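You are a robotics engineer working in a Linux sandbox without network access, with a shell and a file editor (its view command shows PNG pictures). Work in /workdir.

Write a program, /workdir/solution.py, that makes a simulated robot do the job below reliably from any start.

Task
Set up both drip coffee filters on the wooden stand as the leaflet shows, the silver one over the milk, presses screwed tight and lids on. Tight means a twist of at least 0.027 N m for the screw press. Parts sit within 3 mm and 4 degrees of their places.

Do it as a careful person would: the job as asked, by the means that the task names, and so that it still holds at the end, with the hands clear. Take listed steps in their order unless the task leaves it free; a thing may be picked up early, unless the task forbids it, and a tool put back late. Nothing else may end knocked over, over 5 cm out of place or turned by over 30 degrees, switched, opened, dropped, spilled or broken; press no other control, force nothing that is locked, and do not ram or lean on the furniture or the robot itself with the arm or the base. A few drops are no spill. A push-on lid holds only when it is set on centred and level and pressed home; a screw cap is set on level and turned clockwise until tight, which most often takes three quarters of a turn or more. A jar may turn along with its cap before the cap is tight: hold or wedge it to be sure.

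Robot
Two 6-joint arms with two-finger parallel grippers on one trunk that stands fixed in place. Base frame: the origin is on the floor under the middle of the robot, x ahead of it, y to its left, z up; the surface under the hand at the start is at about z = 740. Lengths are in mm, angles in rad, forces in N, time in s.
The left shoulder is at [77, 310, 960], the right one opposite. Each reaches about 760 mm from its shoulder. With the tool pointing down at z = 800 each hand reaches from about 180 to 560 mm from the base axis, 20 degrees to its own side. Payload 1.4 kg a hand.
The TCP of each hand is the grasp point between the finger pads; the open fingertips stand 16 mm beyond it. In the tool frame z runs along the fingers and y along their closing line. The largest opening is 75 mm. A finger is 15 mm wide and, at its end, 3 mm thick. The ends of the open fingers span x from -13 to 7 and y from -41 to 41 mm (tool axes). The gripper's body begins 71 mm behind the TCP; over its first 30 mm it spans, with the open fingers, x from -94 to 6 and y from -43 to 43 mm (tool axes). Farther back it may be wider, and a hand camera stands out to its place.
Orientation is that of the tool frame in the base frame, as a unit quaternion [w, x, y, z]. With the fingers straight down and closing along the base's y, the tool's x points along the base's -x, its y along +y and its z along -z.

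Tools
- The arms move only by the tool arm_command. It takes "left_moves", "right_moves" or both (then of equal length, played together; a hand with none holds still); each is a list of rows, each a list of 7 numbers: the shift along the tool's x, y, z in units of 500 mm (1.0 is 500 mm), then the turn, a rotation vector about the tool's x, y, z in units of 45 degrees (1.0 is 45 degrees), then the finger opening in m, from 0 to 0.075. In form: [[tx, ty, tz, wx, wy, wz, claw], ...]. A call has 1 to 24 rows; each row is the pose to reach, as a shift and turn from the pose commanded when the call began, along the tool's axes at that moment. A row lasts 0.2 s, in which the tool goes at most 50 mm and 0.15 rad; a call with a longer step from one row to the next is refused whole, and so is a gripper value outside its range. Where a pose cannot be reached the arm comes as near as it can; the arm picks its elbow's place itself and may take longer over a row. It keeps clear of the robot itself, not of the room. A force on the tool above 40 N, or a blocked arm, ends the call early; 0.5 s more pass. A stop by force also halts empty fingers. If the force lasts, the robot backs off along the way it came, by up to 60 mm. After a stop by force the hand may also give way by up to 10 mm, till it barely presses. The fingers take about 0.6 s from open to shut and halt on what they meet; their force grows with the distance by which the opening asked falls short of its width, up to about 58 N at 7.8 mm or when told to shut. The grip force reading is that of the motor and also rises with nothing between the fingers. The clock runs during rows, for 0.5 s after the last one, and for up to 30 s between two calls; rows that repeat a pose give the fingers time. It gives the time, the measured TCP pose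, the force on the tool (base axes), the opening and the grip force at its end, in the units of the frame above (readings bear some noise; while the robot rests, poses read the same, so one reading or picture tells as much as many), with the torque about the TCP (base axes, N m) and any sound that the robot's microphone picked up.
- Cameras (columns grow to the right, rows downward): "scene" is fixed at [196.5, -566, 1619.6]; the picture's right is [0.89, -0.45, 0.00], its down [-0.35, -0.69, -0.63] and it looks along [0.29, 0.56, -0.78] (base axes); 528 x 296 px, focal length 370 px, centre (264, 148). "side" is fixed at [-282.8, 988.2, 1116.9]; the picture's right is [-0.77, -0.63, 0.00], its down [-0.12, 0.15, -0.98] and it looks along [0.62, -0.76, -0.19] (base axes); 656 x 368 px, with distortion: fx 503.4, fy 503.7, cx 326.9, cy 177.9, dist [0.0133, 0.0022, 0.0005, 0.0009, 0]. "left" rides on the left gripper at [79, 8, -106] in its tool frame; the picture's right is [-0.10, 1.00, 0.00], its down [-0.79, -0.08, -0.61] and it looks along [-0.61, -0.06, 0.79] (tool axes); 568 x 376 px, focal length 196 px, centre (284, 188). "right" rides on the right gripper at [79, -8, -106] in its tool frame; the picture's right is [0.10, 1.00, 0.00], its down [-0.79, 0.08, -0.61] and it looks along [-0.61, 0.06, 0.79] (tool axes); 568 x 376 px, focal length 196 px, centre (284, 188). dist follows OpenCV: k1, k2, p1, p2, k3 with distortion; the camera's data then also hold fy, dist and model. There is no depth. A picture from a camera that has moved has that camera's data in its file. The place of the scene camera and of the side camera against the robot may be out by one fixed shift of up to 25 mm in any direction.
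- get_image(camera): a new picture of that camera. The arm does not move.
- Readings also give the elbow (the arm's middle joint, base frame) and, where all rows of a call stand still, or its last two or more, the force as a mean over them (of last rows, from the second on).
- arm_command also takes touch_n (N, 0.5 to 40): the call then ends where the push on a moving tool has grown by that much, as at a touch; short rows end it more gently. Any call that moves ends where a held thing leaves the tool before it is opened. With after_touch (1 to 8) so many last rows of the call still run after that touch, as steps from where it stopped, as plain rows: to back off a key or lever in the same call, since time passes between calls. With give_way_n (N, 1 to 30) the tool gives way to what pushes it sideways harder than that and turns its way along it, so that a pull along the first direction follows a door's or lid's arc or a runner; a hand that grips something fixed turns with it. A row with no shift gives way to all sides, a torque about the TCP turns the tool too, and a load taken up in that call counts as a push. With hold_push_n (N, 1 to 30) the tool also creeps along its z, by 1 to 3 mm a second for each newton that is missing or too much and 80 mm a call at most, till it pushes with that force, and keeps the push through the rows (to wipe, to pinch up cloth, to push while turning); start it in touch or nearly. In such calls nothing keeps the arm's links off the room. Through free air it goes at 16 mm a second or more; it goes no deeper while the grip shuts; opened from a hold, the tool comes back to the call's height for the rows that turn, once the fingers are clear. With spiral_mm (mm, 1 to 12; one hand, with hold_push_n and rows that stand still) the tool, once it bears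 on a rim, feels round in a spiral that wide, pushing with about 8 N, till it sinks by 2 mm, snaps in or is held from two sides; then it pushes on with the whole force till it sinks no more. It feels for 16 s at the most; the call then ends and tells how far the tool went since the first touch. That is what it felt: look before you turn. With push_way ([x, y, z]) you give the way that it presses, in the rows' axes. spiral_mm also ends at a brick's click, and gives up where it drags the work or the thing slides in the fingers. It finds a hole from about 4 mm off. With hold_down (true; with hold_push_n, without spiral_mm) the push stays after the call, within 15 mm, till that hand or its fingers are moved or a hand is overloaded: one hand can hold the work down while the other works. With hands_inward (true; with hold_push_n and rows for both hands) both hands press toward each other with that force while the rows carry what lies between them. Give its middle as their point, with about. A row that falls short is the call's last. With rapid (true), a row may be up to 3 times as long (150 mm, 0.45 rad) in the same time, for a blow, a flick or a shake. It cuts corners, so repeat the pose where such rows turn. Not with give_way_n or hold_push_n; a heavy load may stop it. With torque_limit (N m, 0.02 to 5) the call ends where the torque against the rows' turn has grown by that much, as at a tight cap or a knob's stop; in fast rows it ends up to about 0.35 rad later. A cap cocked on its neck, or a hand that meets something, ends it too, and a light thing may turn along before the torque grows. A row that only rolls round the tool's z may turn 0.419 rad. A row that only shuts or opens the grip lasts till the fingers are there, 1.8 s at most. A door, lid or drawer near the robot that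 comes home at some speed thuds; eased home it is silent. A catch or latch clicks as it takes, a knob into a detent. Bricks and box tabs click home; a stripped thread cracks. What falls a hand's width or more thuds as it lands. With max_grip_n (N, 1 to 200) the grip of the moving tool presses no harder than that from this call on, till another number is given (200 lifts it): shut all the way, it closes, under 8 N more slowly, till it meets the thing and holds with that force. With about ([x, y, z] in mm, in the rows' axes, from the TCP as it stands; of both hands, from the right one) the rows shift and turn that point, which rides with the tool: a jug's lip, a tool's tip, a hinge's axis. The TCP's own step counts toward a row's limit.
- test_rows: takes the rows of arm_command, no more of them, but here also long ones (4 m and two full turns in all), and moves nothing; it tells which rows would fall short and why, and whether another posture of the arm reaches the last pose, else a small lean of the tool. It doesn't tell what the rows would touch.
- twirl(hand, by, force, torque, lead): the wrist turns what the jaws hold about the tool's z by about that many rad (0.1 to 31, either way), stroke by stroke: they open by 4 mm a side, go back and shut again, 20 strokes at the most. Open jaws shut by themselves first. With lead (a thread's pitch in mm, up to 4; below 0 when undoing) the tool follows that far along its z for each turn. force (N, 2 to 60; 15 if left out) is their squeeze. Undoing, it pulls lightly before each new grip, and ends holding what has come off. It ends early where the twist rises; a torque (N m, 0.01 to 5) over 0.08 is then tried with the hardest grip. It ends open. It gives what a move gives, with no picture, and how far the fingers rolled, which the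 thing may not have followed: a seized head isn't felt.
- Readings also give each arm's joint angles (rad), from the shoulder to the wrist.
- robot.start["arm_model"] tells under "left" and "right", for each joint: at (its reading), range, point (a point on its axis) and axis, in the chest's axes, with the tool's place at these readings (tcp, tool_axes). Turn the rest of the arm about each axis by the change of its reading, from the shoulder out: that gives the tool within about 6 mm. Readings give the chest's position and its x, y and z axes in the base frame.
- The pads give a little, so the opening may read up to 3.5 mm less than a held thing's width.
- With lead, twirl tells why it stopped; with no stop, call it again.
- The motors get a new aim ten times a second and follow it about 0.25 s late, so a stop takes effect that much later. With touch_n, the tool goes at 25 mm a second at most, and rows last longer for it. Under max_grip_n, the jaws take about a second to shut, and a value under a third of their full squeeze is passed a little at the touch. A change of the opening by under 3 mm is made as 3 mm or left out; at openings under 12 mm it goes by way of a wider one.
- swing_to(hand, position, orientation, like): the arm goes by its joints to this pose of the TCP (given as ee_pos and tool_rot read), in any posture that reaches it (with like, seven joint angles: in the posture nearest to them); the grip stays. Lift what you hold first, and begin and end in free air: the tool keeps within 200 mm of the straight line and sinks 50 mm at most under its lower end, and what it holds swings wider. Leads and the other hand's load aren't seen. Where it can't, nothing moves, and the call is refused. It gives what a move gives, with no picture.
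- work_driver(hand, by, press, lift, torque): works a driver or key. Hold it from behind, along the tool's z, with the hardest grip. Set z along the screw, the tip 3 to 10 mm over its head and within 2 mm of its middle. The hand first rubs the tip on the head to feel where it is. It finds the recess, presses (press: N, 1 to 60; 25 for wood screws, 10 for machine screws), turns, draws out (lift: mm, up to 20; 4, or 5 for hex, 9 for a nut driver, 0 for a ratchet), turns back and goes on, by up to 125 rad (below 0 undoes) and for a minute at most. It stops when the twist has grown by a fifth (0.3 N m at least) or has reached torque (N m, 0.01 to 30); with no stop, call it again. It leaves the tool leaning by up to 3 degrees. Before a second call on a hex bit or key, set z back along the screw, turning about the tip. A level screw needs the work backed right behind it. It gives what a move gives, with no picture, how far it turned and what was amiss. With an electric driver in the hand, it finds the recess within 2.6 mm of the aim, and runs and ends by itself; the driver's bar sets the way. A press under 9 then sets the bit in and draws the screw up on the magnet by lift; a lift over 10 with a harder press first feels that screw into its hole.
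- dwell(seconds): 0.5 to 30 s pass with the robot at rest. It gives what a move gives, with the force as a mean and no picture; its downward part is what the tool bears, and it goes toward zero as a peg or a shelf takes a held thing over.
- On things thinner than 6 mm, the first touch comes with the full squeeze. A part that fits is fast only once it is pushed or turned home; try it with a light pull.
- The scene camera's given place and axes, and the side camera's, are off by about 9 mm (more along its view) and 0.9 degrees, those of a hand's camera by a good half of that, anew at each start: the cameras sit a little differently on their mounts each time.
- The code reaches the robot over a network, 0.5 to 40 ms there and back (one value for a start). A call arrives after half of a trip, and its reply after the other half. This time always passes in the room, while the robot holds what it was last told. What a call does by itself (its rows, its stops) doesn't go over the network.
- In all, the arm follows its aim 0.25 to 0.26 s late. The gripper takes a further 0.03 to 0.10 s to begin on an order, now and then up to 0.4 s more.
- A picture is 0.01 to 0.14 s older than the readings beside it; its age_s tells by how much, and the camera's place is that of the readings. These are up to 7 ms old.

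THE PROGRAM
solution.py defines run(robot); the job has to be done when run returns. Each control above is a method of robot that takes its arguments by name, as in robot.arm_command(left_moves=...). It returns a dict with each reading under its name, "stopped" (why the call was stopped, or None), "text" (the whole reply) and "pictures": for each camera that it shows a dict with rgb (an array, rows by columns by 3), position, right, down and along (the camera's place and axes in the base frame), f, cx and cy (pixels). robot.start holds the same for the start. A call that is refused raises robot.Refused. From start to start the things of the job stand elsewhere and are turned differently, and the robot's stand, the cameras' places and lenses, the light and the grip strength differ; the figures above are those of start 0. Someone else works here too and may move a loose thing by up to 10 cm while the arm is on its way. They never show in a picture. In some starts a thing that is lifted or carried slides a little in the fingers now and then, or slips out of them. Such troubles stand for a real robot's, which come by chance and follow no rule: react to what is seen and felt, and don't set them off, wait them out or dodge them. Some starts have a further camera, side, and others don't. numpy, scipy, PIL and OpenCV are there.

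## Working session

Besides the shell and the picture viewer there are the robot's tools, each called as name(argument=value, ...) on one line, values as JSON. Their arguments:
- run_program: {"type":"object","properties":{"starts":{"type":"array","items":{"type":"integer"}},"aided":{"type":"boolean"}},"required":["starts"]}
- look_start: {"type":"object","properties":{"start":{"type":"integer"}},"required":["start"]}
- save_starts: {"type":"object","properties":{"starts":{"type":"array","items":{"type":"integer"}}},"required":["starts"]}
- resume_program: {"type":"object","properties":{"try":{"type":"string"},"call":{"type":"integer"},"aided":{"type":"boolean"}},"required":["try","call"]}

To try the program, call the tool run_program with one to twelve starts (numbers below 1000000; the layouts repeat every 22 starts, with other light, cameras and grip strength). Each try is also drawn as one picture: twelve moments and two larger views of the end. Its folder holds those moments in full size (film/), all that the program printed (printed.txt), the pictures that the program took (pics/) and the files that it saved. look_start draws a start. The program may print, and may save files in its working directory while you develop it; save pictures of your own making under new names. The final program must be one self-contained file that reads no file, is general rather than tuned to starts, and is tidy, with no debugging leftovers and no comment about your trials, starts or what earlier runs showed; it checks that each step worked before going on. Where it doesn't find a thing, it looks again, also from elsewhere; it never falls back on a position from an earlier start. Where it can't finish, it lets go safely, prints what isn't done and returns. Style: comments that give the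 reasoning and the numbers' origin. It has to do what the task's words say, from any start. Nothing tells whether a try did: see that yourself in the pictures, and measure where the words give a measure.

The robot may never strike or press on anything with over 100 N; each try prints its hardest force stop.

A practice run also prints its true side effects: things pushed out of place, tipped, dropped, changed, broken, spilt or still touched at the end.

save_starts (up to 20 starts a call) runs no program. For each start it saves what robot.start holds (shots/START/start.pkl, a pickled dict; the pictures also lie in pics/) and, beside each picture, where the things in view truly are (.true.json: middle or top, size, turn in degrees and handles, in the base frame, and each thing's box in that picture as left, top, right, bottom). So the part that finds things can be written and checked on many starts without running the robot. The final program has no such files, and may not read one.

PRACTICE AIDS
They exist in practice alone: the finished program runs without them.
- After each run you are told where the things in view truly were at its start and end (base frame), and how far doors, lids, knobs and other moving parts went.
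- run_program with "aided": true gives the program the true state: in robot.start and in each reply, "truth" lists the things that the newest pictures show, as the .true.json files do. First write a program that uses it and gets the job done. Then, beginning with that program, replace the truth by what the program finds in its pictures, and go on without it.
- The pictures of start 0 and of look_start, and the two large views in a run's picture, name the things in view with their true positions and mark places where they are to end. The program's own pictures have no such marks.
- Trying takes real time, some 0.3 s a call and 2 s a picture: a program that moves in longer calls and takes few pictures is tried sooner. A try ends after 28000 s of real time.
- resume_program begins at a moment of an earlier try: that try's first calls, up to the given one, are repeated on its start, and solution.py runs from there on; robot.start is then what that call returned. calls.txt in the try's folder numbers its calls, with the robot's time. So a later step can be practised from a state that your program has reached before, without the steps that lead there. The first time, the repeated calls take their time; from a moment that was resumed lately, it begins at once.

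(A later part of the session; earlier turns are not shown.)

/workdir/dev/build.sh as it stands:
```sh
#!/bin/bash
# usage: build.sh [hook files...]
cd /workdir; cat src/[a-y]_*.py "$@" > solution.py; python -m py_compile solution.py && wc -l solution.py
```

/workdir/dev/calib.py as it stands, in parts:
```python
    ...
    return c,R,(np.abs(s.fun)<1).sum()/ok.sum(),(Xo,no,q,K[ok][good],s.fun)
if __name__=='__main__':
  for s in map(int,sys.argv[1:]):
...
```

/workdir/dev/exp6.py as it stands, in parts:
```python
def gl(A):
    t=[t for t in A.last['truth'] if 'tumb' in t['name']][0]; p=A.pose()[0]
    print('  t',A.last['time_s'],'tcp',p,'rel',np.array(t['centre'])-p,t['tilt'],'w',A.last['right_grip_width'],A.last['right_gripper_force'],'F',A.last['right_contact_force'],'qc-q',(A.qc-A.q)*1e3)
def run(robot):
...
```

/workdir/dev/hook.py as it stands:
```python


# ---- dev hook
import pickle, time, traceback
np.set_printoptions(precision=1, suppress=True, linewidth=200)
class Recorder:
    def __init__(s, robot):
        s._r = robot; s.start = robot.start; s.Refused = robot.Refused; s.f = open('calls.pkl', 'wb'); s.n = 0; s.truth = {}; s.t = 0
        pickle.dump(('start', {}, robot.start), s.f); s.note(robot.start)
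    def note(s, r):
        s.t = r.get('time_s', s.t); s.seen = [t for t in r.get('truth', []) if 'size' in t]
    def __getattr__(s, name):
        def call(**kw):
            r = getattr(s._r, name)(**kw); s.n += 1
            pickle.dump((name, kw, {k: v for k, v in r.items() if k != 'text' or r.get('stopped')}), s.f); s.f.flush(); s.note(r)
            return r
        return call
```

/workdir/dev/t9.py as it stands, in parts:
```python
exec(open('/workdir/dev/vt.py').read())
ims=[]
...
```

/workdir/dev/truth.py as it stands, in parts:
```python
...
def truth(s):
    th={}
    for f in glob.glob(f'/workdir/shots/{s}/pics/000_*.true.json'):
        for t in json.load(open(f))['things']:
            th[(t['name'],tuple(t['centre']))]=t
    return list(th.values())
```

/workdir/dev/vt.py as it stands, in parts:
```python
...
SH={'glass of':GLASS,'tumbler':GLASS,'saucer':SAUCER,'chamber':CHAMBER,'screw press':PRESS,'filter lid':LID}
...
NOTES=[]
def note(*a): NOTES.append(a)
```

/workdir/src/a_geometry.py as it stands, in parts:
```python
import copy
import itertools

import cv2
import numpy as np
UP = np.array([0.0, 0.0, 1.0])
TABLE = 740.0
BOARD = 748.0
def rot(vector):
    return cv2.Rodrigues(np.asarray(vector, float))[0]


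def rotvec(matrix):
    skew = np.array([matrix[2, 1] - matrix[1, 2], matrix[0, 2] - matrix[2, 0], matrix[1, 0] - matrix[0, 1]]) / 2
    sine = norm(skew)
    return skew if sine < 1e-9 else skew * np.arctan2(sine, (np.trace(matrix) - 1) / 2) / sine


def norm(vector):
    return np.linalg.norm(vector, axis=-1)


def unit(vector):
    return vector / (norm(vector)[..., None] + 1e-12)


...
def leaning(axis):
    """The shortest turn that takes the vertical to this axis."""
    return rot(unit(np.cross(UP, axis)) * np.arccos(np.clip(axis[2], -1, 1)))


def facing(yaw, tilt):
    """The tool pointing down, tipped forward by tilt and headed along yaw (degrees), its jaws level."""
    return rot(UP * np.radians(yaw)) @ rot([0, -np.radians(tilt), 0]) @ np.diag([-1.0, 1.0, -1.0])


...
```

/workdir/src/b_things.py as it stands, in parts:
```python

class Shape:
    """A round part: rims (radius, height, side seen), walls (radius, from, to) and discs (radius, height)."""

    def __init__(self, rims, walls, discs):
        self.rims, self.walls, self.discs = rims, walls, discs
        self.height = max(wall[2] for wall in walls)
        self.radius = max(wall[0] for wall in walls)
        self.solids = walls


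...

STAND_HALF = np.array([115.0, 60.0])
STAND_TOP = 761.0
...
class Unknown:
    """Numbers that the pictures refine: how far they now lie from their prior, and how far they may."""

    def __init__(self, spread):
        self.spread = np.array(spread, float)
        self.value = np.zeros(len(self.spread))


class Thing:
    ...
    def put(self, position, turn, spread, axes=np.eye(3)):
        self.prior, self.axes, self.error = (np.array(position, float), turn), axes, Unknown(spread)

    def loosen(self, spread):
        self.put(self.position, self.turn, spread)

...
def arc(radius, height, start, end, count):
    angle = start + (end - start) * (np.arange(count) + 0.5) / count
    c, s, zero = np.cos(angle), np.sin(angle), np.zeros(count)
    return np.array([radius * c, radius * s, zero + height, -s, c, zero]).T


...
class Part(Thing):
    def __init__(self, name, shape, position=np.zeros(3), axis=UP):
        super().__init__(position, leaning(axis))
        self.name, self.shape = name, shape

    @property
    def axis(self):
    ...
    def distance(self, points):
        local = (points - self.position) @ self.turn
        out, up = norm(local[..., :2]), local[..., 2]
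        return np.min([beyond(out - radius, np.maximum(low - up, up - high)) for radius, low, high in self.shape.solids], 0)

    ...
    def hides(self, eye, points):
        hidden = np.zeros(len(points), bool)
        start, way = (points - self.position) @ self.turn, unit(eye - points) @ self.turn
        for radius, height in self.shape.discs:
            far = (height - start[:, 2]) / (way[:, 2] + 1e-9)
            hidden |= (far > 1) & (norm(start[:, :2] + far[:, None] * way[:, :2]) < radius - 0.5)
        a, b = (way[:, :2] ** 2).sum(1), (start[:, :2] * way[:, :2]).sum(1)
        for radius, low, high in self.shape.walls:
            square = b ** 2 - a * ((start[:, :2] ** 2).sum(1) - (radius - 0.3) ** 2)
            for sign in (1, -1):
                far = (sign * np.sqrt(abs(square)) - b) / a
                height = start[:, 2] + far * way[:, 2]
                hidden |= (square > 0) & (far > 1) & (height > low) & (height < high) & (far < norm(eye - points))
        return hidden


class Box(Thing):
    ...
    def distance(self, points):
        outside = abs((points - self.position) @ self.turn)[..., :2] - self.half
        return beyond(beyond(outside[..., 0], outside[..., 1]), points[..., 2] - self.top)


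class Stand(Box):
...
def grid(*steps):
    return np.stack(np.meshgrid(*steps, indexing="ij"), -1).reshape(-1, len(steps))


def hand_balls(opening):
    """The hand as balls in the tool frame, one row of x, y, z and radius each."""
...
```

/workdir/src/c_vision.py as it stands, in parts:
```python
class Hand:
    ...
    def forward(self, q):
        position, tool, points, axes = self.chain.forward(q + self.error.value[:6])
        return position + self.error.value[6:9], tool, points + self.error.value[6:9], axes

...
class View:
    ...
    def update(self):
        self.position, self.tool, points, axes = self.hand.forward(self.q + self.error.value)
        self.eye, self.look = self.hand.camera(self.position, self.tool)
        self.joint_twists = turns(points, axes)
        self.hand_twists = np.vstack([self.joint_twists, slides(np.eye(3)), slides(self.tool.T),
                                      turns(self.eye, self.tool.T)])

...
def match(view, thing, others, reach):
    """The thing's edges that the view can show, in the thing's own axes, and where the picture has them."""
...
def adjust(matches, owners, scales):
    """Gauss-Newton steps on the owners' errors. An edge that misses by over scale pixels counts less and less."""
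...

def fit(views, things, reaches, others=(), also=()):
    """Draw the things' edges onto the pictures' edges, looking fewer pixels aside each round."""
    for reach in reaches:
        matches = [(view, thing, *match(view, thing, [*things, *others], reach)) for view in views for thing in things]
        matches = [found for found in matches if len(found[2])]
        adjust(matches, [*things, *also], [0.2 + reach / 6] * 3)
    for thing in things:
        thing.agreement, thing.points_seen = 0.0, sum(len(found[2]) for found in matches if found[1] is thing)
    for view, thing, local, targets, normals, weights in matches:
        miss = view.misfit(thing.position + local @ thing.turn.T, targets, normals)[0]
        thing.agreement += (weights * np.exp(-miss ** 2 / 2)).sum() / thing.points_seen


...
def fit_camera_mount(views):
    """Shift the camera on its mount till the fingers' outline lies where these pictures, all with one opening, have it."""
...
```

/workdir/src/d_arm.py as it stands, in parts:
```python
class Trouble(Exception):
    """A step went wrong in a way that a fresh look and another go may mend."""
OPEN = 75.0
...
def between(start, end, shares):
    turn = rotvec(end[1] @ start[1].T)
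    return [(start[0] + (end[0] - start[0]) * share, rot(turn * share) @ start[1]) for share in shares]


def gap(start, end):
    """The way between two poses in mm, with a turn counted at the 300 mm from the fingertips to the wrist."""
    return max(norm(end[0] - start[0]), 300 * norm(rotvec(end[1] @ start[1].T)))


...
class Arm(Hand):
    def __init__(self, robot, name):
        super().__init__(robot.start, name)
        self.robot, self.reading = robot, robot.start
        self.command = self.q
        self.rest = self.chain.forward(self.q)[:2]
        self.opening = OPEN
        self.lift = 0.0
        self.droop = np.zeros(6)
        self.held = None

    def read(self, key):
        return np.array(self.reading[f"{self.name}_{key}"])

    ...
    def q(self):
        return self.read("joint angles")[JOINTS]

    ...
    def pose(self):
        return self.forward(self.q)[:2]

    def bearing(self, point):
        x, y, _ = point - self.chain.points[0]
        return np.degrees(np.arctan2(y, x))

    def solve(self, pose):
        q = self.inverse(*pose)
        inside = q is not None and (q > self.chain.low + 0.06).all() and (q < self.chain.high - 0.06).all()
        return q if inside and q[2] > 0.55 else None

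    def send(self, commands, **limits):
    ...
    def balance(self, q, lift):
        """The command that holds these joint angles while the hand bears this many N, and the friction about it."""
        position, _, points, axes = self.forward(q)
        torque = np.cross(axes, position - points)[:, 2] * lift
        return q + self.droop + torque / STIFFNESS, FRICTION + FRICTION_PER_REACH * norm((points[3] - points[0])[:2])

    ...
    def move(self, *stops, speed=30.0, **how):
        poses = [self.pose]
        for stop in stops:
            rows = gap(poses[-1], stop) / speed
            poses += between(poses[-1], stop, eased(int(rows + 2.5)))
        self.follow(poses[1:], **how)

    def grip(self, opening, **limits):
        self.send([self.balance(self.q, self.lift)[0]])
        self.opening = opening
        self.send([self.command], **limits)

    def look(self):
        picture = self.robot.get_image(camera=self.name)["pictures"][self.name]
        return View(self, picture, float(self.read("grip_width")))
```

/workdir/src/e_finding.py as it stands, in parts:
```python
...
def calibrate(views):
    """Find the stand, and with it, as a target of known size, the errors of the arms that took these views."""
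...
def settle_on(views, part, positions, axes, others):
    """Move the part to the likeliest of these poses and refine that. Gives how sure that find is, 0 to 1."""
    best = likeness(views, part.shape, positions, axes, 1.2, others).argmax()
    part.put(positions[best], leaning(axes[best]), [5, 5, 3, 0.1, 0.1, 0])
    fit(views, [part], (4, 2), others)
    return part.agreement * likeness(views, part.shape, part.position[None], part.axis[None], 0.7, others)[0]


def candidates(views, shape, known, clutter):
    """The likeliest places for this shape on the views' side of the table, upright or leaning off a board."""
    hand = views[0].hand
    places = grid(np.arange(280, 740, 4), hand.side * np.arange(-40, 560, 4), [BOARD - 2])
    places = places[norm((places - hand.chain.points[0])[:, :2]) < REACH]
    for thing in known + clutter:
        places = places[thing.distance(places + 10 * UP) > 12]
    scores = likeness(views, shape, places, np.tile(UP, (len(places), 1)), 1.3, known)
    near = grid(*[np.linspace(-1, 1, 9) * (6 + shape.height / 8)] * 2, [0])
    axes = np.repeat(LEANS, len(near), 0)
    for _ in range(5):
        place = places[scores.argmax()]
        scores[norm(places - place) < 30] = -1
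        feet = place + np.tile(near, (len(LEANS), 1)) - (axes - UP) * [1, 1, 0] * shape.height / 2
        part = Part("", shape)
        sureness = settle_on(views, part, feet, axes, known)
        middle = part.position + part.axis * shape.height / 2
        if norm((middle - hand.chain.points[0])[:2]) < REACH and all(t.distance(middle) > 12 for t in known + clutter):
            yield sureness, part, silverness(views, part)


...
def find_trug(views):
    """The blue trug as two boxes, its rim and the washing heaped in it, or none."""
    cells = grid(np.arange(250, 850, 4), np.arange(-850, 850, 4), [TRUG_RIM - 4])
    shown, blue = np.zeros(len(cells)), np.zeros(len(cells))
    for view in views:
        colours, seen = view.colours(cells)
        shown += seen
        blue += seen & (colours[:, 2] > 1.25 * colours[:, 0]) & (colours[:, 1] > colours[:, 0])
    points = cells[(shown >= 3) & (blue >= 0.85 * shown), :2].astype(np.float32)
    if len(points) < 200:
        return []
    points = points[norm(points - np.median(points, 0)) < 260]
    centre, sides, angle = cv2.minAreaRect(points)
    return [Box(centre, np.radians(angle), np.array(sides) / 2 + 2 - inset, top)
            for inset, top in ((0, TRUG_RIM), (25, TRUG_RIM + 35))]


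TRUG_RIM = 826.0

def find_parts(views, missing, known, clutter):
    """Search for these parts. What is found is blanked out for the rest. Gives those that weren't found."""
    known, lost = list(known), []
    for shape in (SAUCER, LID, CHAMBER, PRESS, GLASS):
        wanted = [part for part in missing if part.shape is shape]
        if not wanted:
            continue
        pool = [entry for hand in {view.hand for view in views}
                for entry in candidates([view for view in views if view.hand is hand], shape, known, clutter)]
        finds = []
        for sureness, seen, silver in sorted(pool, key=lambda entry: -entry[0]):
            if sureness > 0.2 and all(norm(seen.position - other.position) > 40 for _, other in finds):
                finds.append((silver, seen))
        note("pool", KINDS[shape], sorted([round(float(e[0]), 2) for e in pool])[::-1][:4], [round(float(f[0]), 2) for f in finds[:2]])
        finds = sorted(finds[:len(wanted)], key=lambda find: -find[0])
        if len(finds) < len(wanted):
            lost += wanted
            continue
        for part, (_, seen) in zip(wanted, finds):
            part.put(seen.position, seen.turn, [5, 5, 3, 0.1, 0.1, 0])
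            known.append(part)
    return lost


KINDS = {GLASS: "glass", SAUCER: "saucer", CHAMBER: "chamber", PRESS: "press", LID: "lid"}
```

View /workdir/pics/a.png

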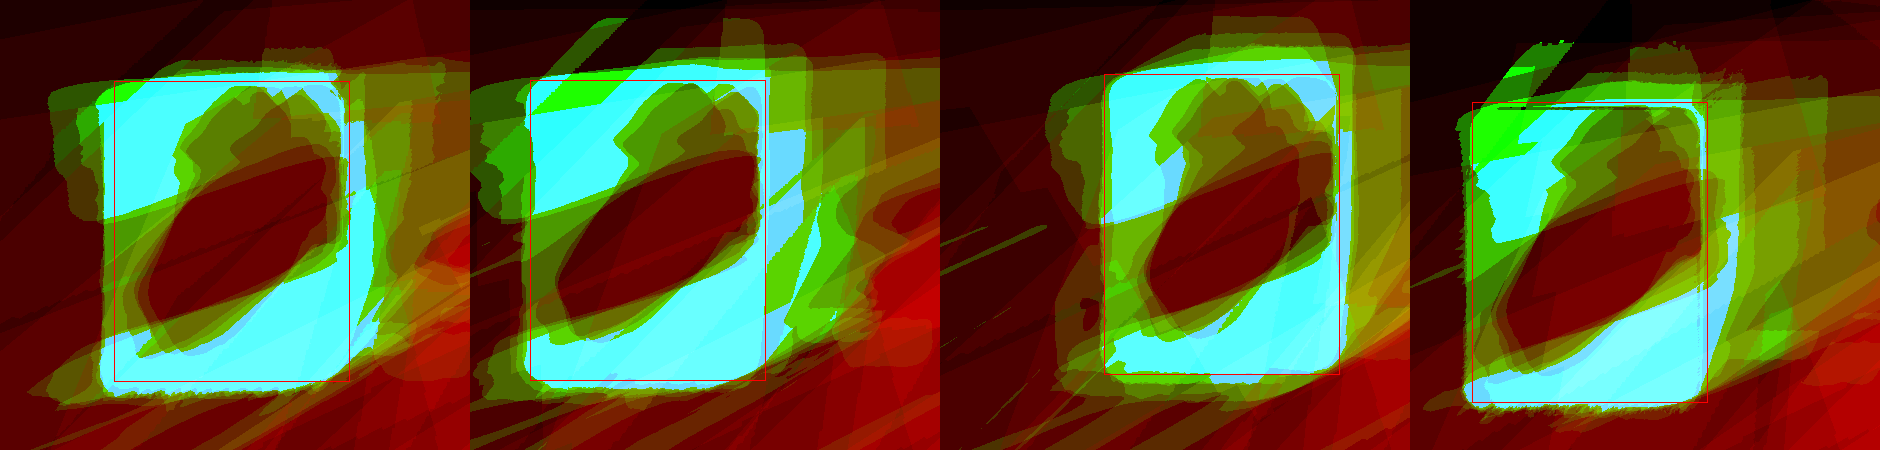

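```bash
cd /workdir; python - <<'E'
s=open('/workdir/src/e_finding.py').read()
s=s.replace("[TRUG_RIM - 4]","[TRUG_RIM]").replace("(blue >= 0.85 * shown)","(blue == shown)").replace("TRUG_RIM = 826.0","TRUG_RIM = 825.0")
s=s.replace("places[thing.distance(places + 10 * UP) > 12]","places[thing.distance(places + 10 * UP) > 0]")
s=s.replace("all(t.distance(middle) > 12 for t in known + clutter)","all(\n                thing.distance(part.position + 10 * UP) > 0 for thing in known + clutter)")
s=s.replace('''KINDS = {GLASS: "glass", SAUCER: "saucer", CHAMBER: "chamber", PRESS: "press", LID: "lid"}
''','').replace("KINDS[shape]","shape.name").rstrip()+"\n"
open('/workdir/src/e_finding.py','w').write(s)
s=open('/workdir/src/b_things.py').read()
i=s.index('class Shape'); j=s.index('STAND_HALF =')
s=s[:i]+'''@dataclass(eq=False)
class Shape:
    """A round part, measured up from its foot."""

    name: str
    rims: list
    walls: list
    discs: list
    height: float
    rise: float
    entry: float
    grip_height: float
    grip_width: float
    opening: float
    weight: float = 0.3


ALL, NEAR, FAR = 0, 1, -1
GLASS = Shape("glass", rims=[(28.2, 82, ALL), (24.6, 82, ALL), (27.5, 0.5, NEAR)], walls=[(28, 0, 82)], discs=[],
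              height=82, rise=0, entry=10, grip_height=58, grip_width=55.5, opening=70, weight=1.6)
SAUCER = Shape("saucer", rims=[(40, 8, FAR), (39.7, 6.4, NEAR), (27.5, 17, FAR), (29.3, 17, NEAR), (29.2, 8.3, NEAR)],
               walls=[(23.5, 0, 6), (40, 6, 8), (29.3, 8, 17)], discs=[(40, 7)],
               height=17, rise=76, entry=6, grip_height=16.5, grip_width=58.8, opening=72)
CHAMBER = Shape("chamber", rims=[(24.1, 52, ALL), (25.7, 0.4, NEAR)], walls=[(26, 0, 52)], discs=[(26, 0)],
                height=52, rise=8, entry=9, grip_height=34, grip_width=51.5, opening=65)
PRESS = Shape("press", rims=[(21.8, 2, FAR), (21.8, 0, NEAR), (6.8, 33, FAR)],
              walls=[(22, 0, 2), (4.4, 2, 21), (7, 21, 33)], discs=[(22, 1), (7, 32)],
              height=33, rise=21, entry=31, grip_height=28.5, grip_width=13.8, opening=23)
LID = Shape("lid", rims=[(29, 6, FAR), (29, 5, NEAR), (6.2, 24.3, FAR), (6.4, 13.5, NEAR)],
            walls=[(22.5, 0, 5), (29, 5, 6), (6.5, 13, 25)], discs=[(29, 5.5), (18, 9.5), (6.5, 24)],
            height=25, rise=47, entry=5, grip_height=21.5, grip_width=12.8, opening=30)

'''+s[j:]
s=s.replace("self.shape.solids","self.shape.walls")
s=s.replace("        self.name, self.shape = name, shape\n","        self.name, self.shape = name, shape\n        self.below, self.seated = None, False\n")
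open('/workdir/src/b_things.py','w').write(s)
s=open('/workdir/src/a_geometry.py').read()
s=s.replace("import itertools\n","import itertools\nfrom dataclasses import dataclass\n",1)
open('/workdir/src/a_geometry.py','w').write(s)
s=open('/workdir/src/d_arm.py').read()
s=s.replace("        self.held = None\n","        self.trim = np.zeros(6)\n        self.held = self.hold = None\n")
s=s.replace("return self.forward(self.q)[:2]","return self.forward(self.q + self.trim)[:2]")
s=s.replace("        return q if inside and q[2] > 0.55 else None","        return q - self.trim if inside and q[2] > 0.45 else None")
s=s.replace('''        self.send([self.balance(self.q, self.lift)[0]])
        self.opening = opening
        self.send([self.command], **limits)
''','''        self.send([self.balance(self.q, self.lift)[0]])
        self.opening = opening
        self.send([self.command], **limits)
''')
open('/workdir/src/d_arm.py','w').write(s)
E
cat > src/f_planning.py <<'E'


PAD = np.array([2.5, 0.0, 11.0])
TILTS = range(10, 76, 5)


def planned_hold(shape, tilt):
    """A hold is the part's foot and its axis in the tool frame. This one has the pads on the axis at grip height."""
    axis = facing(0, tilt)[2]
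    return PAD - axis * shape.grip_height, axis


def stance(hold, position, axis, yaw):
    """The tool's pose that has a part held so at this position and along this axis, the hand headed along yaw."""
    foot, up = hold
    across = unit([0, 1, 0] - up[1] * up)
    tool = leaning(axis) @ rot(UP * np.radians(yaw)) @ np.array([np.cross(across, up), across, up])
    return position - tool @ foot, tool


def raised(pose, height):
    return pose[0] + UP * height, pose[1]


def backed(pose, distance):
    """Drawn back halfway between straight up and along the fingers, which lifts the low camera as it goes."""
    return pose[0] + unit(UP - pose[1][:, 2]) * distance, pose[1]


def part_balls(shape, hold):
    foot, axis = hold
    radius = max(wall[0] for wall in shape.walls)
    ring = arc(radius, 0, 0, 2 * np.pi, 12)[:, :3] @ leaning(axis).T
    return np.hstack([foot + np.vstack([ring, np.zeros(3)]), np.zeros((13, 1))])


def clearances(poses, balls, obstacles, floor=BOARD):
    """For each pose, how near these balls of the hand come to the obstacles and, all but the fingers, to the floor."""
    points = np.array([position + balls[:, :3] @ tool.T for position, tool in poses])
    nearest = np.where(balls[:, 3] > 0, points[..., 2] - floor, np.inf)
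    for obstacle in obstacles:
        nearest = np.minimum(nearest, obstacle.distance(points))
    return (nearest - balls[:, 3]).min(1)


def strain(arm, poses, balls, obstacles, floor=BOARD):
    """What speaks against working through these poses: 0 is easy, 10 tight, infinity out of the question."""
    joints = [arm.solve(pose) for pose in poses]
    if any(q is None for q in joints):
        return np.inf
    room = clearances(poses, balls, obstacles, floor).min()
    if room < 0:
        return np.inf
    return max(16 - room, 0) ** 2 / 10 + 25 * max(1.2 - joints[0][2], 0)


def best_heading(arm, shape, hold, position, axis, obstacles, hover):
    """The strain and the yaw of the easiest way to have the part there, come down to it by hover mm, and draw back."""
    balls, options = hand_balls(shape.opening), []
    for aside in range(-80, 81, 10):
        yaw = arm.bearing(position) + aside
        pose = stance(hold, position, axis, yaw)
        poses = [pose, raised(pose, hover), backed(pose, 35), backed(pose, 75)]
        tilt = np.degrees(np.arccos(-pose[1][2, 2]))
        liking = abs(aside) / 30 + abs(tilt - 28) / 15
        options.append((strain(arm, poses, balls, obstacles, min(BOARD, position[2])) + liking, yaw))
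    return min(options)


def route(arm, goal, obstacles):
    """The stops of the lowest way to the goal, up, across and down, that keeps 25 mm clear once it is under way."""
    start, balls = arm.pose, hand_balls(max(arm.opening, arm.read("grip_width")))
    if arm.held:
        balls = np.vstack([balls, part_balls(arm.held.shape, arm.hold) + [0, 0, 0, 12]])

    def lifted(pose, height):
        pose = raised(pose, max(height - pose[0][2], 0))
        inward = unit((arm.chain.points[0] - pose[0]) * [1, 1, 0])
        for _ in range(20):
            if arm.solve(pose) is not None:
                break
            pose = pose[0] + 8 * inward, pose[1]
        return pose

    options = []
    for height in range(760, 1081, 20):
        stops = [start, lifted(start, height), lifted(goal, height), goal]
        poses = [start] + [pose for a, b in zip(stops, stops[1:])
                           for pose in between(a, b, np.linspace(0, 1, int(gap(a, b) / 15) + 2)[1:])]
        if all(arm.solve(pose) is not None for pose in poses[1:]):
            room, points = clearances(poses, balls, obstacles, TABLE), np.array([pose[0] for pose in poses])
            wanted = np.minimum(room[0] + 0.4 * norm(points - start[0]), room[-1] + 0.4 * norm(points - goal[0]))
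            shortfall = (np.minimum(wanted, 25) - room).max()
            options.append((max(shortfall, 1), height, [b for a, b in zip(stops, stops[1:]) if gap(a, b) > 1]))
            if shortfall <= 1:
                break
    if not options:
        raise Trouble(f"the {arm.name} arm has no way to {goal[0].round()}")
    note("route", round(min(options, key=lambda option: option[:2])[0]), min(options, key=lambda option: option[:2])[1])
    return min(options, key=lambda option: option[:2])[2] or [goal]
E
cat > src/g_job.py <<'E'


SURVEY = [(400, 330, 960, 0, 25), (380, 530, 950, 0, 22), (440, 420, 920, -25, 25), (500, 320, 920, 0, 35),
          (430, 330, 910, 5, 10), (440, 170, 920, 30, 25), (470, 200, 920, -5, 35), (390, 140, 910, -50, 15),
          (470, 70, 920, -10, 42), (400, 170, 940, -75, 25)]
LEVELS = (GLASS, SAUCER, CHAMBER, PRESS, LID)
SQUEEZE = 22.0


class Lost(Trouble):
    """A thing isn't where it was last seen."""


class Job:
    def __init__(self, robot):
        self.robot = robot
        self.arms = [Arm(robot, name) for name in ("left", "right")]
        self.stand, self.clutter = None, []
        self.parts = [Part(f"{colour} filter's {shape.name}", shape) for shape in LEVELS for colour in ("silver", "red")]
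        for index, part in enumerate(self.parts):
            part.side = 1 - 2 * (index % 2)
            if part.shape is not GLASS:
                part.below = self.parts[index - (4 if part.shape is LID else 2)]

    def things(self, but=None):
        return [self.stand] + [part for part in self.parts if part is not but]

    def obstacles(self, part=None, at=None):
        """All that the hand must keep off, which the part in work and the stack that stands at this place are not."""
        return self.clutter + [thing for thing in self.things(part) if at is None or thing is self.stand
                               or norm((thing.position - at)[:2]) > 30]

    def stack(self, part):
        return [other for other in self.parts if other.seated and other.side == part.side]

    def seat(self, part):
        recess = self.stand.recess(part.side)
        if part.below is None:
            return recess
        under = part.below.position
        aside = (recess - under) * [1, 1, 0]
        return under + aside * min(0.5, 0.5 / (norm(aside) + 1e-6)) + UP * part.shape.rise

    def survey(self):
        views = []
        for arm in self.arms:
            own = [View(arm, self.robot.start["pictures"][arm.name], OPEN)]
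            for x, y, z, yaw, tilt in SURVEY:
                arm.move((np.array([x, y * arm.side, z]), facing(yaw * arm.side, tilt)))
                own.append(arm.look())
            arm.move(arm.rest)
            fit_camera_mount(own)
            views += own
        self.stand = calibrate(views)
        if self.stand is None:
            raise Trouble("the stand wasn't found")
        if self.stand.turn[1, 0] < 0:
            self.stand.put(self.stand.position, rot(UP * np.pi) @ self.stand.turn, [20, 20, 0, 0, 0, 0.1])
        self.clutter = find_trug(views)
        lost = find_parts(views, self.parts, [self.stand], self.clutter)
        if lost:
            raise Trouble(f"the {lost[0].name} wasn't found")
        for part in self.parts:
            if part.lean < 5:
                part.put([*part.position[:2], BOARD], np.eye(3), [5, 5, 0.5, 0.002, 0.002, 0])
        fit(views, self.things(), (3, 2), also=self.arms + views)
        note("surveyed", self)

    def travel(self, arm, goal, opening=None):
        arm.trim = np.zeros(6)
        for other in self.arms:
            if other is not arm and gap(other.pose, other.rest) > 30:
                self.travel(other, other.rest)
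        stops = route(arm, goal, self.obstacles(arm.held))
        arm.opening = arm.opening if opening is None else opening
        arm.move(*stops, speed=22 if arm.held else 32)

    def plan(self, part):
        """The arm and the tilt to take the part with."""
        seat, shape, options = self.seat(part), part.shape, []
        for arm in self.arms:
            for tilt in TILTS:
                hold = planned_hold(shape, tilt)
                take = best_heading(arm, shape, hold, part.position, part.axis, self.obstacles(part, part.position), 20)
                give = best_heading(arm, shape, hold, seat, UP, self.obstacles(part, seat), shape.entry + 15)
                options.append((take[0], 1.5 * give[0], arm, tilt, take[1]))
        direct = min(options, key=lambda option: option[0] + option[1])
        take, give = (min(options, key=lambda option: option[k]) for k in (0, 1))
        note("plan", part.name, [(round(o[0], 1), round(o[1], 1), o[2].name, o[3]) for o in (direct, take, give)])
        if not np.isfinite(take[0] + give[1]):
            raise Trouble(f"the {part.name} is out of reach")
        if direct[0] + direct[1] <= take[0] + give[1] + 8:
            return (*direct[2:], None)
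        for cost, _, arm, tilt, yaw in sorted(options, key=lambda option: option[0]):
            spot = self.free_spot(part, [(arm, planned_hold(shape, tilt)), (give[2], planned_hold(shape, give[3]))])
            if spot is not None and np.isfinite(cost):
                return arm, tilt, yaw, spot
        raise Trouble(f"there is no room to set the {part.name} down")

    def free_spot(self, part, holds):
        """A place on the bare table in front of the boards where each of these arms can have the part, held so."""
        spots, options = grid(np.arange(290, 361, 35), np.arange(-240, 241, 40), [TABLE]), []
        for obstacle in self.obstacles(part):
            spots = spots[obstacle.distance(spots + 10 * UP) > 55]
        for spot in spots:
            cost = sum(best_heading(arm, part.shape, hold, spot, UP, self.obstacles(part), 20)[0] for arm, hold in holds)
            options.append((cost + norm(spot - part.position) / 200, tuple(spot)))
        cost, spot = min(options, default=(np.inf, None))
        note("spot", round(cost, 1), spot)
        return np.array(spot) if np.isfinite(cost) else None

    def sight(self, arm, part, views, prior):
        """Look at a part that the hand is coming up to, and trim the arm's readings to match."""
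        view, others = arm.look(), self.things(part)
        views.append(view)
        if len(views) == 1:
            near = part.position + grid(*[np.arange(-14, 15, 2)] * 2, [0])
            settle_on(views, part, near, np.tile(part.axis, (len(near), 1)), others)
        part.renew(*prior, [6, 6, 1.5, 0.03, 0.03, 0])
        fit(views, [part], (4, 2, 2), others, also=views)
        arm.trim = view.error.value.copy()
        fit([view], [part], (2,), others, still=True)
        note("sight", arm, part)
        if part.agreement < 0.5:
            raise Lost(f"the {part.name} isn't where it was")

    def pick(self, arm, part, tilt, yaw):
        shape, views, prior = part.shape, [], (part.position, part.turn)
        hold = planned_hold(shape, tilt)

        def grasp():
            return stance(hold, part.position, part.axis, yaw)

        self.travel(arm, backed(grasp(), 75), shape.opening)
        self.sight(arm, part, views, prior)
        arm.move(backed(grasp(), 22), speed=15)
        self.sight(arm, part, views, prior)
        for _ in range(4):
            arm.move(grasp(), speed=8)
            self.sight(arm, part, views, prior)
            miss = (arm.pose[0] - grasp()[0]) @ part.turn
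            note("grasp miss", miss)
            if abs(miss[2]) < (1.3 if shape.height < 40 else 3) and norm(miss[:2]) < 2:
                break
            arm.move(backed(grasp(), 8), speed=8)
        else:
            raise Trouble(f"the fingers didn't come to the {part.name}")
        position, tool = arm.pose
        arm.grip(0, max_grip_n=SQUEEZE)
        arm.held, arm.hold = part, (((part.position - position) @ tool) * [1, 0, 1], part.axis @ tool)
        part.seated = False
        self.check_grip(arm)
        arm.move(raised(arm.pose, 20), speed=8, lift=shape.weight)
        self.measure_hold(arm, arm.look())

    def check_grip(self, arm):
        part = arm.held
        note("width", arm.read("grip_width"), arm.read("gripper_force"))
        if abs(arm.read("grip_width") - part.shape.grip_width) > 3.5:
            raise Trouble(f"the {part.name} isn't between the pads")

    def measure_hold(self, arm, view):
        part, (foot, axis) = arm.held, arm.hold
        part.put(view.position + view.tool @ foot, leaning(view.tool @ axis), [3, 1, 3, 0.01, 0.05, 0.01], view.tool)
        fit([view], [part], (5, 3, 2, 2))
        if part.agreement < 0.5:
            holds = [(PAD + turn @ (foot - PAD - axis * slide) + [ahead, 0, 0], turn @ axis)
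                     for swing, slide, ahead in grid(np.arange(-0.6, 0.61, 0.05), np.arange(-6, 40, 2), np.arange(-8, 9, 2))
                     for turn in [rot([0, swing, 0])]]
            feet, axes = np.array(holds).transpose(1, 0, 2) @ view.tool.T
            settle_on([view], part, view.position + feet, axes, [])
        arm.hold = (part.position - view.position) @ view.tool, part.axis @ view.tool
        view.others = [copy.copy(part)]
        note("hold", arm, part)
        if part.agreement < 0.4:
            raise Trouble(f"the {part.name} isn't to be seen in the hand")

    def sight_seat(self, arm):
        """Look at the held part and the stack under it. Gives the way from the part's foot to its seat."""
        part, view = arm.held, arm.look()
        self.check_grip(arm)
        self.measure_hold(arm, view)
        stack = self.stack(part)
        view.error = Unknown(2 * view.error.spread)
        view.error.value += arm.trim
        view.update()
        self.stand.loosen(np.zeros(6))
        for lower in stack:
            lower.loosen([1, 1, 0, 0, 0, 0])
        seen = [self.stand] + [lower for lower in stack if lower.shape is not PRESS]
        fit([view], seen, (5, 3, 2, 2), [thing for thing in self.things(part) if thing not in seen], also=[view])
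        arm.trim = view.error.value + view.q - arm.q
        part.put(view.position + view.tool @ arm.hold[0], leaning(view.tool @ arm.hold[1]), np.zeros(6))
        note("seat", arm, part, self.seat(part) - part.position, seen)
        if (part.below or self.stand).agreement < 0.4:
            raise Lost(f"the seat of the {part.name} isn't where it was")
        return self.seat(part) - part.position

    def place(self, arm):
        part, shape = arm.held, arm.held.shape
        cost, yaw = best_heading(arm, shape, arm.hold, self.seat(part), UP, self.obstacles(part, self.seat(part)),
                                 shape.entry + 15)
        if not np.isfinite(cost):
            raise Trouble(f"held as it is, the {part.name} can't be brought to its seat")

        def over(height):
            return stance(arm.hold, self.seat(part) + UP * height, UP, yaw)

        self.travel(arm, over(shape.entry + 22))
        self.sight_seat(arm)
        for _ in range(8):
            arm.move(over(shape.entry + 3), speed=6)
            way = self.sight_seat(arm)
            if norm(way[:2]) < 1.3:
                arm.move(over(-2), speed=4, free=False)
                way = self.sight_seat(arm)
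                if way[2] > -2.5:
                    return
            arm.move(raised(arm.pose, shape.entry + 10 + way[2]), speed=6)
        raise Trouble(f"the {part.name} didn't go into its seat")

    def let_go(self, arm):
        part = arm.held
        arm.lift = 0.0
        arm.grip(part.shape.opening)
        arm.held = None
        arm.move(backed(arm.pose, 15), backed(arm.pose, 70), speed=12)

    def set_down(self, arm, spot):
        part = arm.held
        yaw = best_heading(arm, part.shape, arm.hold, spot, UP, self.obstacles(part), 20)[1]
        self.travel(arm, stance(arm.hold, spot + 25 * UP, UP, yaw))
        self.check_grip(arm)
        self.measure_hold(arm, arm.look())
        arm.move(stance(arm.hold, spot - 3 * UP, UP, yaw), speed=6, free=False)
        self.let_go(arm)
        part.put(spot, np.eye(3), np.zeros(6))

    def check_seated(self, arm, part):
        view, stack = arm.look(), self.stack(part)
        view.error = Unknown(2 * view.error.spread)
        part.put(self.seat(part), np.eye(3), [2, 2, 3, 0.08, 0.08, 0])
        for lower in stack:
            lower.loosen([1, 1, 0, 0, 0, 0])
        self.stand.loosen(np.zeros(6))
        seen = [self.stand, *stack, part]
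        fit([view], seen, (6, 4, 2, 2), [thing for thing in self.things() if thing not in seen], also=[view])
        way = self.seat(part) - part.position
        note("seated", arm, part, way, seen)
        if part.agreement < 0.4 or abs(way[2]) > 2.5 or norm(way[:2]) > 3.5 or part.lean > 3.5:
            raise Trouble(f"the {part.name} doesn't sit right")
        part.put([*part.position[:2], self.seat(part)[2]], np.eye(3), np.zeros(6))
        part.seated = True

    def set_in(self, part):
        for _ in range(3):
            arm, tilt, yaw, spot = self.plan(part)
            self.pick(arm, part, tilt, yaw)
            if spot is None:
                self.place(arm)
                self.let_go(arm)
                self.check_seated(arm, part)
                return arm
            self.set_down(arm, spot)
E
python - <<'E'
s=open('/workdir/src/b_things.py').read()
s=s.replace('''    def loosen(self, spread):''','''    def renew(self, position, turn, spread):
        """Stay here, but be drawn toward that pose."""
        value = np.concatenate([self.position - position, rotvec(self.turn @ turn.T)])
        self.put(position, turn, spread)
        self.error.value += value * (self.error.spread > 0)

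    def loosen(self, spread):''')
open('/workdir/src/b_things.py','w').write(s)
s=open('/workdir/src/c_vision.py').read()
s=s.replace("def fit(views, things, reaches, others=(), also=()):","def fit(views, things, reaches, others=(), also=(), still=False):")
s=s.replace("        adjust(matches, [*things, *also], [0.2 + reach / 6] * 3)","        adjust(matches, [*things, *also], [0.2 + reach / 6] * (0 if still else 3))")
open('/workdir/src/c_vision.py','w').write(s)
E
cat > dev/t12.py <<'E'
exec(open('/workdir/dev/vt.py').read())
def world(s,side_lean=True):
    class R: start=start(s)
    J=Job(R); T=truth(s)
    t=[t for t in T if 'stand' in t['name']][0]; J.stand=Stand(t['centre'][:2],np.radians(t['yaw']%180))
    B=[t for t in T if 'board' in t['name']]; yb=[b['centre'][1] for b in B if b['centre'][1]<0][0]
    tr=[t['centre'][1] for t in T if 'trug' in t['name']] or [-567]
    J.clutter=[Box([585,tr[0]],0,np.array([150,117.5])+2-i,top) for i,top in ((0,825),(25,860))]
    for t in T:
        for k,sh in SH.items():
            if k in t['name']:
                c=np.array(t['centre']); sil=c[1]>0 if sh is PRESS else 'silver' in t['name'] or 'milk' in t['name']
                p=[p for p in J.parts if p.shape is sh and (p.side>0)==sil][0]; ax=UP
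                if t['tilt']>3:
                    b=min(B,key=lambda b:norm(c-b['centre'])); Rb=rot(UP*np.radians(b['yaw'])); l=(c-b['centre'])@Rb/[130,125,1e9]; d=Rb[:,abs(l).argmax()]*np.sign(l[abs(l).argmax()])
                    ax=UP*np.cos(np.radians(t['tilt']))+d*np.sin(np.radians(t['tilt']))
                p.put(c-ax*sh.height/2,leaning(ax),np.zeros(6))
    return J
if __name__=='__main__':
  for s in range(22):
    J=world(s); o=''; t0=time.time()
    for sh in LEVELS:
        for p in sorted([p for p in J.parts if p.shape is sh],key=lambda p:-J.stand.recess(p.side)[0]):
            o+=' '+sh.name[0].upper()
            for k in range(3):
                NOTES.clear()
                try: a,tilt,yaw,spot=J.plan(p)
                except Trouble as e: o+='FAIL'; break
                d,tk,gv=NOTES[0][2]
                if spot is None: o+='%s%d:%.0f/%.0f'%(a.name[0],tilt,d[0],d[1]); break
                o+='%s%d:%.0f>'%(a.name[0],tilt,tk[0]); p.put(spot,np.eye(3),np.zeros(6))
            p.put(J.seat(p),np.eye(3),np.zeros(6)); p.seated=True
    print(s,o,'%.0fs'%(time.time()-t0))
E
python dev/t12.py
```

```text
0  Gr40:1/1 Gl35:0/1 Sl40:1/1 Sr30:0/0 Cr35:0/1 Cl35:0/1 Pr45:1/2 Pl45:1/2 Lr35:0/1 Ll30:0/0 7s
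1  Gl45:1/2 Gr40:1/1 Sl40:2/1 Sl25:1/0 Cl35:0/1 Cr30:0/0 Pl30:0/0 Pr40:1/1 Ll30:0/0 Lr30:0/0 6s
2  Gl50:2/2 Gr35:0/1 Sr50:1/2 Sl30:0/0 Cl55:2/3 Cr50:6/2 Pl55:3/3 Pr30:0/0 Ll55:2/3 Lr30:0/0 6s
3  Gl45:1/2 Gr70:2>l30:0/0 Sr45:1/2 Sl30:0/0 Cl40:1/1 Cr45:2/2 Pl40:1/1 Pr40:1/1 Ll35:2/1 Lr30:0/0 9s
4  Gl40:1/1 Gr65:6/4 Sr50:2/2 Sl40:1/1 Cl45:1/2 Cr70:3/4 Pl45:1/2 Pr30:0/0 Ll45:1/2 Lr30:0/0 5s
5  Gl30:0/0 Gr50:2/2 Sr30:0/0 Sl35:0/1 Cl30:0/0 Cr30:0/0 Pl35:0/1 Pr45:1/2 Ll30:0/0 Lr30:0/0 6s
6  Gl45:1/2 Gr30:0/0 Sr45:1/2 Sl35:0/1 Cl30:0/0 Cr40:2/1 Pl30:0/0 Pr30:0/0 Ll30:0/0 Lr30:0/0 6s
7  Gl45:1/2 Gr35:0/1 Sr40:1/1 Sl30:0/0 Cl30:0/0 Cr40:1/1 Pl30:0/0 Pr30:0/0 Ll30:0/1 Lr30:0/0 7s
8  Gr50:2/2 Gl30:0/0 Sl30:0/0 Sr40:1/1 Cr35:0/1 Cl30:0/0 Pr30:0/0 Pl50:2/2 Lr30:0/0 Ll30:0/0 6s
9  Gr35:0/1 Gl45:1/2 Sl40:1/1 Sr30:0/0 Cr45:1/2 Cl40:2/1 Pr40:1/1 Pl30:1/0 Lr40:1/1 Ll30:0/0 6s
10  Gl50:2/2 Gr35:0/1 Sr35:0/1 Sl35:0/1 Cl45:1/2 Cr30:0/0 Pl50:2/2 Pr30:0/0 Ll50:2/2 Lr30:0/0 6s
11  Gl35:0/1 Gr70:2>l30:0/0 Sr40:1/1 Sl30:0/0 Cl40:1/1 Cr55:4/3 Pl40:1/1 Pr30:0/0 Ll40:1/1 Lr30:0/0 9s
12  Gr70:2>r35:0/1 Gl40:1/1 Sr50:2/2 Sr30:0/0 Cr40:2/1 Cl35:0/1 Pr40:1/1 Pl30:0/0 Lr45:1/2 Ll30:0/0 9s
13  Gl35:1/1 Gr45:1/2 Sl50:2/2 Sl30:0/0 Cl35:0/1 Cr40:2/1 Pl35:0/1 Pr30:0/0 Ll35:0/1 Lr30:0/0 6s
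14  Gr30:0/0 Gl30:0/0 Sl40:1/1 Sl40:2/1 Cr40:1/1 Cl40:1/1 Pr35:0/1 Pl35:0/1 Lr40:1/1 Ll30:0/0 6s
15  Gr40:1/1 Gl35:0/1 Sl30:0/0 Sr30:0/0 Cr70:2/4 Cl40:2/1 Pr30:0/0 Pl35:0/1 Lr30:0/0 Ll25:1/0 6s
16  Gr40:1/1 Gl30:0/0 Sr45:1/2 Sr25:1/0 Cr45:1/2 Cl45:1/2 Pr40:1/1 Pl35:0/1 Lr35:0/1 Ll35:0/1 6s
17  Gr45:1/2 Gl40:1/1 Sr30:1/0 Sr30:0/0 Cr40:1/1 Cl30:0/0 Pr40:1/1 Pl30:0/0 Lr35:0/1 Ll25:1/0 6s
18  Gr55:3/3 Gl30:0/0 Sl30:0/0 Sr25:1/0 Cr30:0/0 Cl40:1/1 Pr30:0/0 Pl30:0/0 Lr30:0/0 Ll25:0/0 7s
19  Gr30:1/0 Gl50:1/2 Sl35:0/1 Sr40:1/1 Cr30:2/0 Cl30:0/0 Pr35:1/1 Pl30:0/0 Lr35:0/1 Ll30:0/0 6s
20  Gr40:1/1 Gl50:1/2 Sl40:1/1 Sr30:0/0 Cr50:2/2 Cl30:0/0 Pr45:1/2 Pl35:1/1 Lr45:1/2 Ll30:0/0 6s
21  Gl35:0/1 Gr65:7/4 Sr45:1/2 Sl30:0/0 Cl40:1/1 Cr40:1/1 Pl40:1/1 Pr30:0/0 Ll40:1/2 Lr30:0/0 6s
```

```bash
cd /workdir; cat >> dev/hook.py <<'E'

LOGF = open('log.txt', 'w'); G = {}; DATA = []
KEY = {'glass': ('glass of', 'tumbler'), 'saucer': ('silver filter saucer', 'red filter saucer'), 'chamber': ('silver filter chamber', 'red filter chamber'), 'press': ('screw press',) * 2, 'lid': ('silver filter lid', 'red filter lid')}
def true_of(part, seen=None):
    seen = G['r'].seen if seen is None else seen
    if isinstance(part, Stand): c = [t for t in seen if 'stand' in t['name']]
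    else: c = [t for t in seen if KEY[part.shape.name][part.side < 0] in t['name']]
    t = min(c, key=lambda t: norm(np.array(t['centre']) - part.position), default=None)
    return None if t is None or norm(np.array(t['centre']) - part.position) > 150 else t
def middle(part): return part.position + part.axis * part.shape.height / 2
def to_true(p): return G['turn'] @ (p - G['mine']) + G['true'] if 'turn' in G else p
def err(part):
    t = true_of(part)
    return '?' if t is None else '%s t%d/%d' % (to_true(middle(part)) - t['centre'], part.lean, t['tilt'])
def note(kind, *a):
    r = G['r']; o = a
    if kind == 'surveyed':
        J = G['job'] = a[0]; t = true_of(J.stand, r.all)
        if t:
            d = (t['yaw'] - np.degrees(np.arctan2(J.stand.turn[1, 0], J.stand.turn[0, 0])) + 90) % 180 - 90
            G.update(turn=rot(UP * np.radians(d)), mine=J.stand.position, true=np.array([*t['centre'][:2], TABLE])); r.seen = r.all
        o = [err(p) for p in J.parts] + [np.degrees(h.error.value[3:6]) for h in J.arms] + [h.mount_shift for h in J.arms] + [(b.position, b.half) for b in J.clutter[:1]]
    if kind == 'sight': o = 'a%.2f' % a[1].agreement, err(a[1]), 'trim', a[0].trim * 1e3
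    if kind == 'hold':
        foot, ax = a[0].hold; o = 'a%.2f' % a[1].agreement, 'pad(ahead,side,h)', (PAD - foot) @ stance(a[0].hold, np.zeros(3), UP, 0)[1].T, 'tilt %.1f %.1f' % (np.degrees(np.arctan2(-ax[0], -ax[2])), np.degrees(ax[1])), err(a[1])
    if kind in ('seat', 'seated'):
        arm, part, way, seen = a; J = G['job']; t = true_of(part); u = true_of(part.below or J.stand); Y = rot(UP * np.arctan2(arm.pose[1][0, 1] * -1, arm.pose[1][1, 1]))
        mine = part.position - (part.below.position if part.below else J.stand.recess(part.side)); tw = None
        if t and u:
            c = np.array(u['centre'], float)
            if part.below is None:
                d = rot(UP * np.radians(u['yaw']))[:, 0] * 60; c = min(c + d, c - d, key=lambda p: norm(p[:2] - t['centre'][:2]))
            tw = (np.array(t['centre']) - c) * [1, 1, 0] @ Y + UP * (t['foot_top_z'][0] - J.seat(part)[2])
        o = 'rel', mine * [1, 1, 0] @ Y - UP * way[2], 'true', tw, 't%.1f/%s' % (part.lean, t and t['tilt']), 'a', ' '.join('%.2f' % s.agreement for s in seen), 'trim', arm.trim * 1e3, 'F', arm.read('contact_force')
        DATA.append(dict(kind=kind, n=r.n, shape=part.shape.name, side=part.side, arm=arm.name, mine=mine @ Y, way=way @ Y, true=tw, tilt=np.degrees(np.arccos(-arm.pose[1][2, 2]))))
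    print('%d %.0fs %s' % (r.n, r.t, kind), *o, file=LOGF, flush=True)
def begin(robot):
    G['r'] = robot = Recorder(robot); return robot
def finish():
    pickle.dump(DATA, open('data.pkl', 'wb'))
E
python - <<'E'
s=open('/workdir/dev/hook.py').read()
s=s.replace("s.n = 0; s.truth = {}; s.t = 0","s.n = 0; s.truth = {}; s.t = 0; s.all = []")
s=s.replace("s.seen = [t for t in r.get('truth', []) if 'size' in t]","s.seen = [t for t in r.get('truth', []) if 'size' in t]\n        s.truth.update({(t['name'], 'press' in t['name'] and t['centre'][1] > 0): t for t in s.seen}); s.all = list(s.truth.values())")
open('/workdir/dev/hook.py','w').write(s)
E
cat > dev/e2.py <<'E'
def run(robot):
    robot=begin(robot); J=Job(robot); done=''
    try:
        J.survey()
        for sh in LEVELS:
            for p in sorted([p for p in J.parts if p.shape is sh],key=lambda p:-J.stand.recess(p.side)[0]):
                J.set_in(p); done+=sh.name[0]
    except Exception as e:
        note('FAIL',traceback.format_exc() if not isinstance(e,Trouble) else e); print(repr(e))
    print(done); finish()
E
dev/build.sh dev/hook.py dev/e2.py
```

```text
1245 solution.py
```

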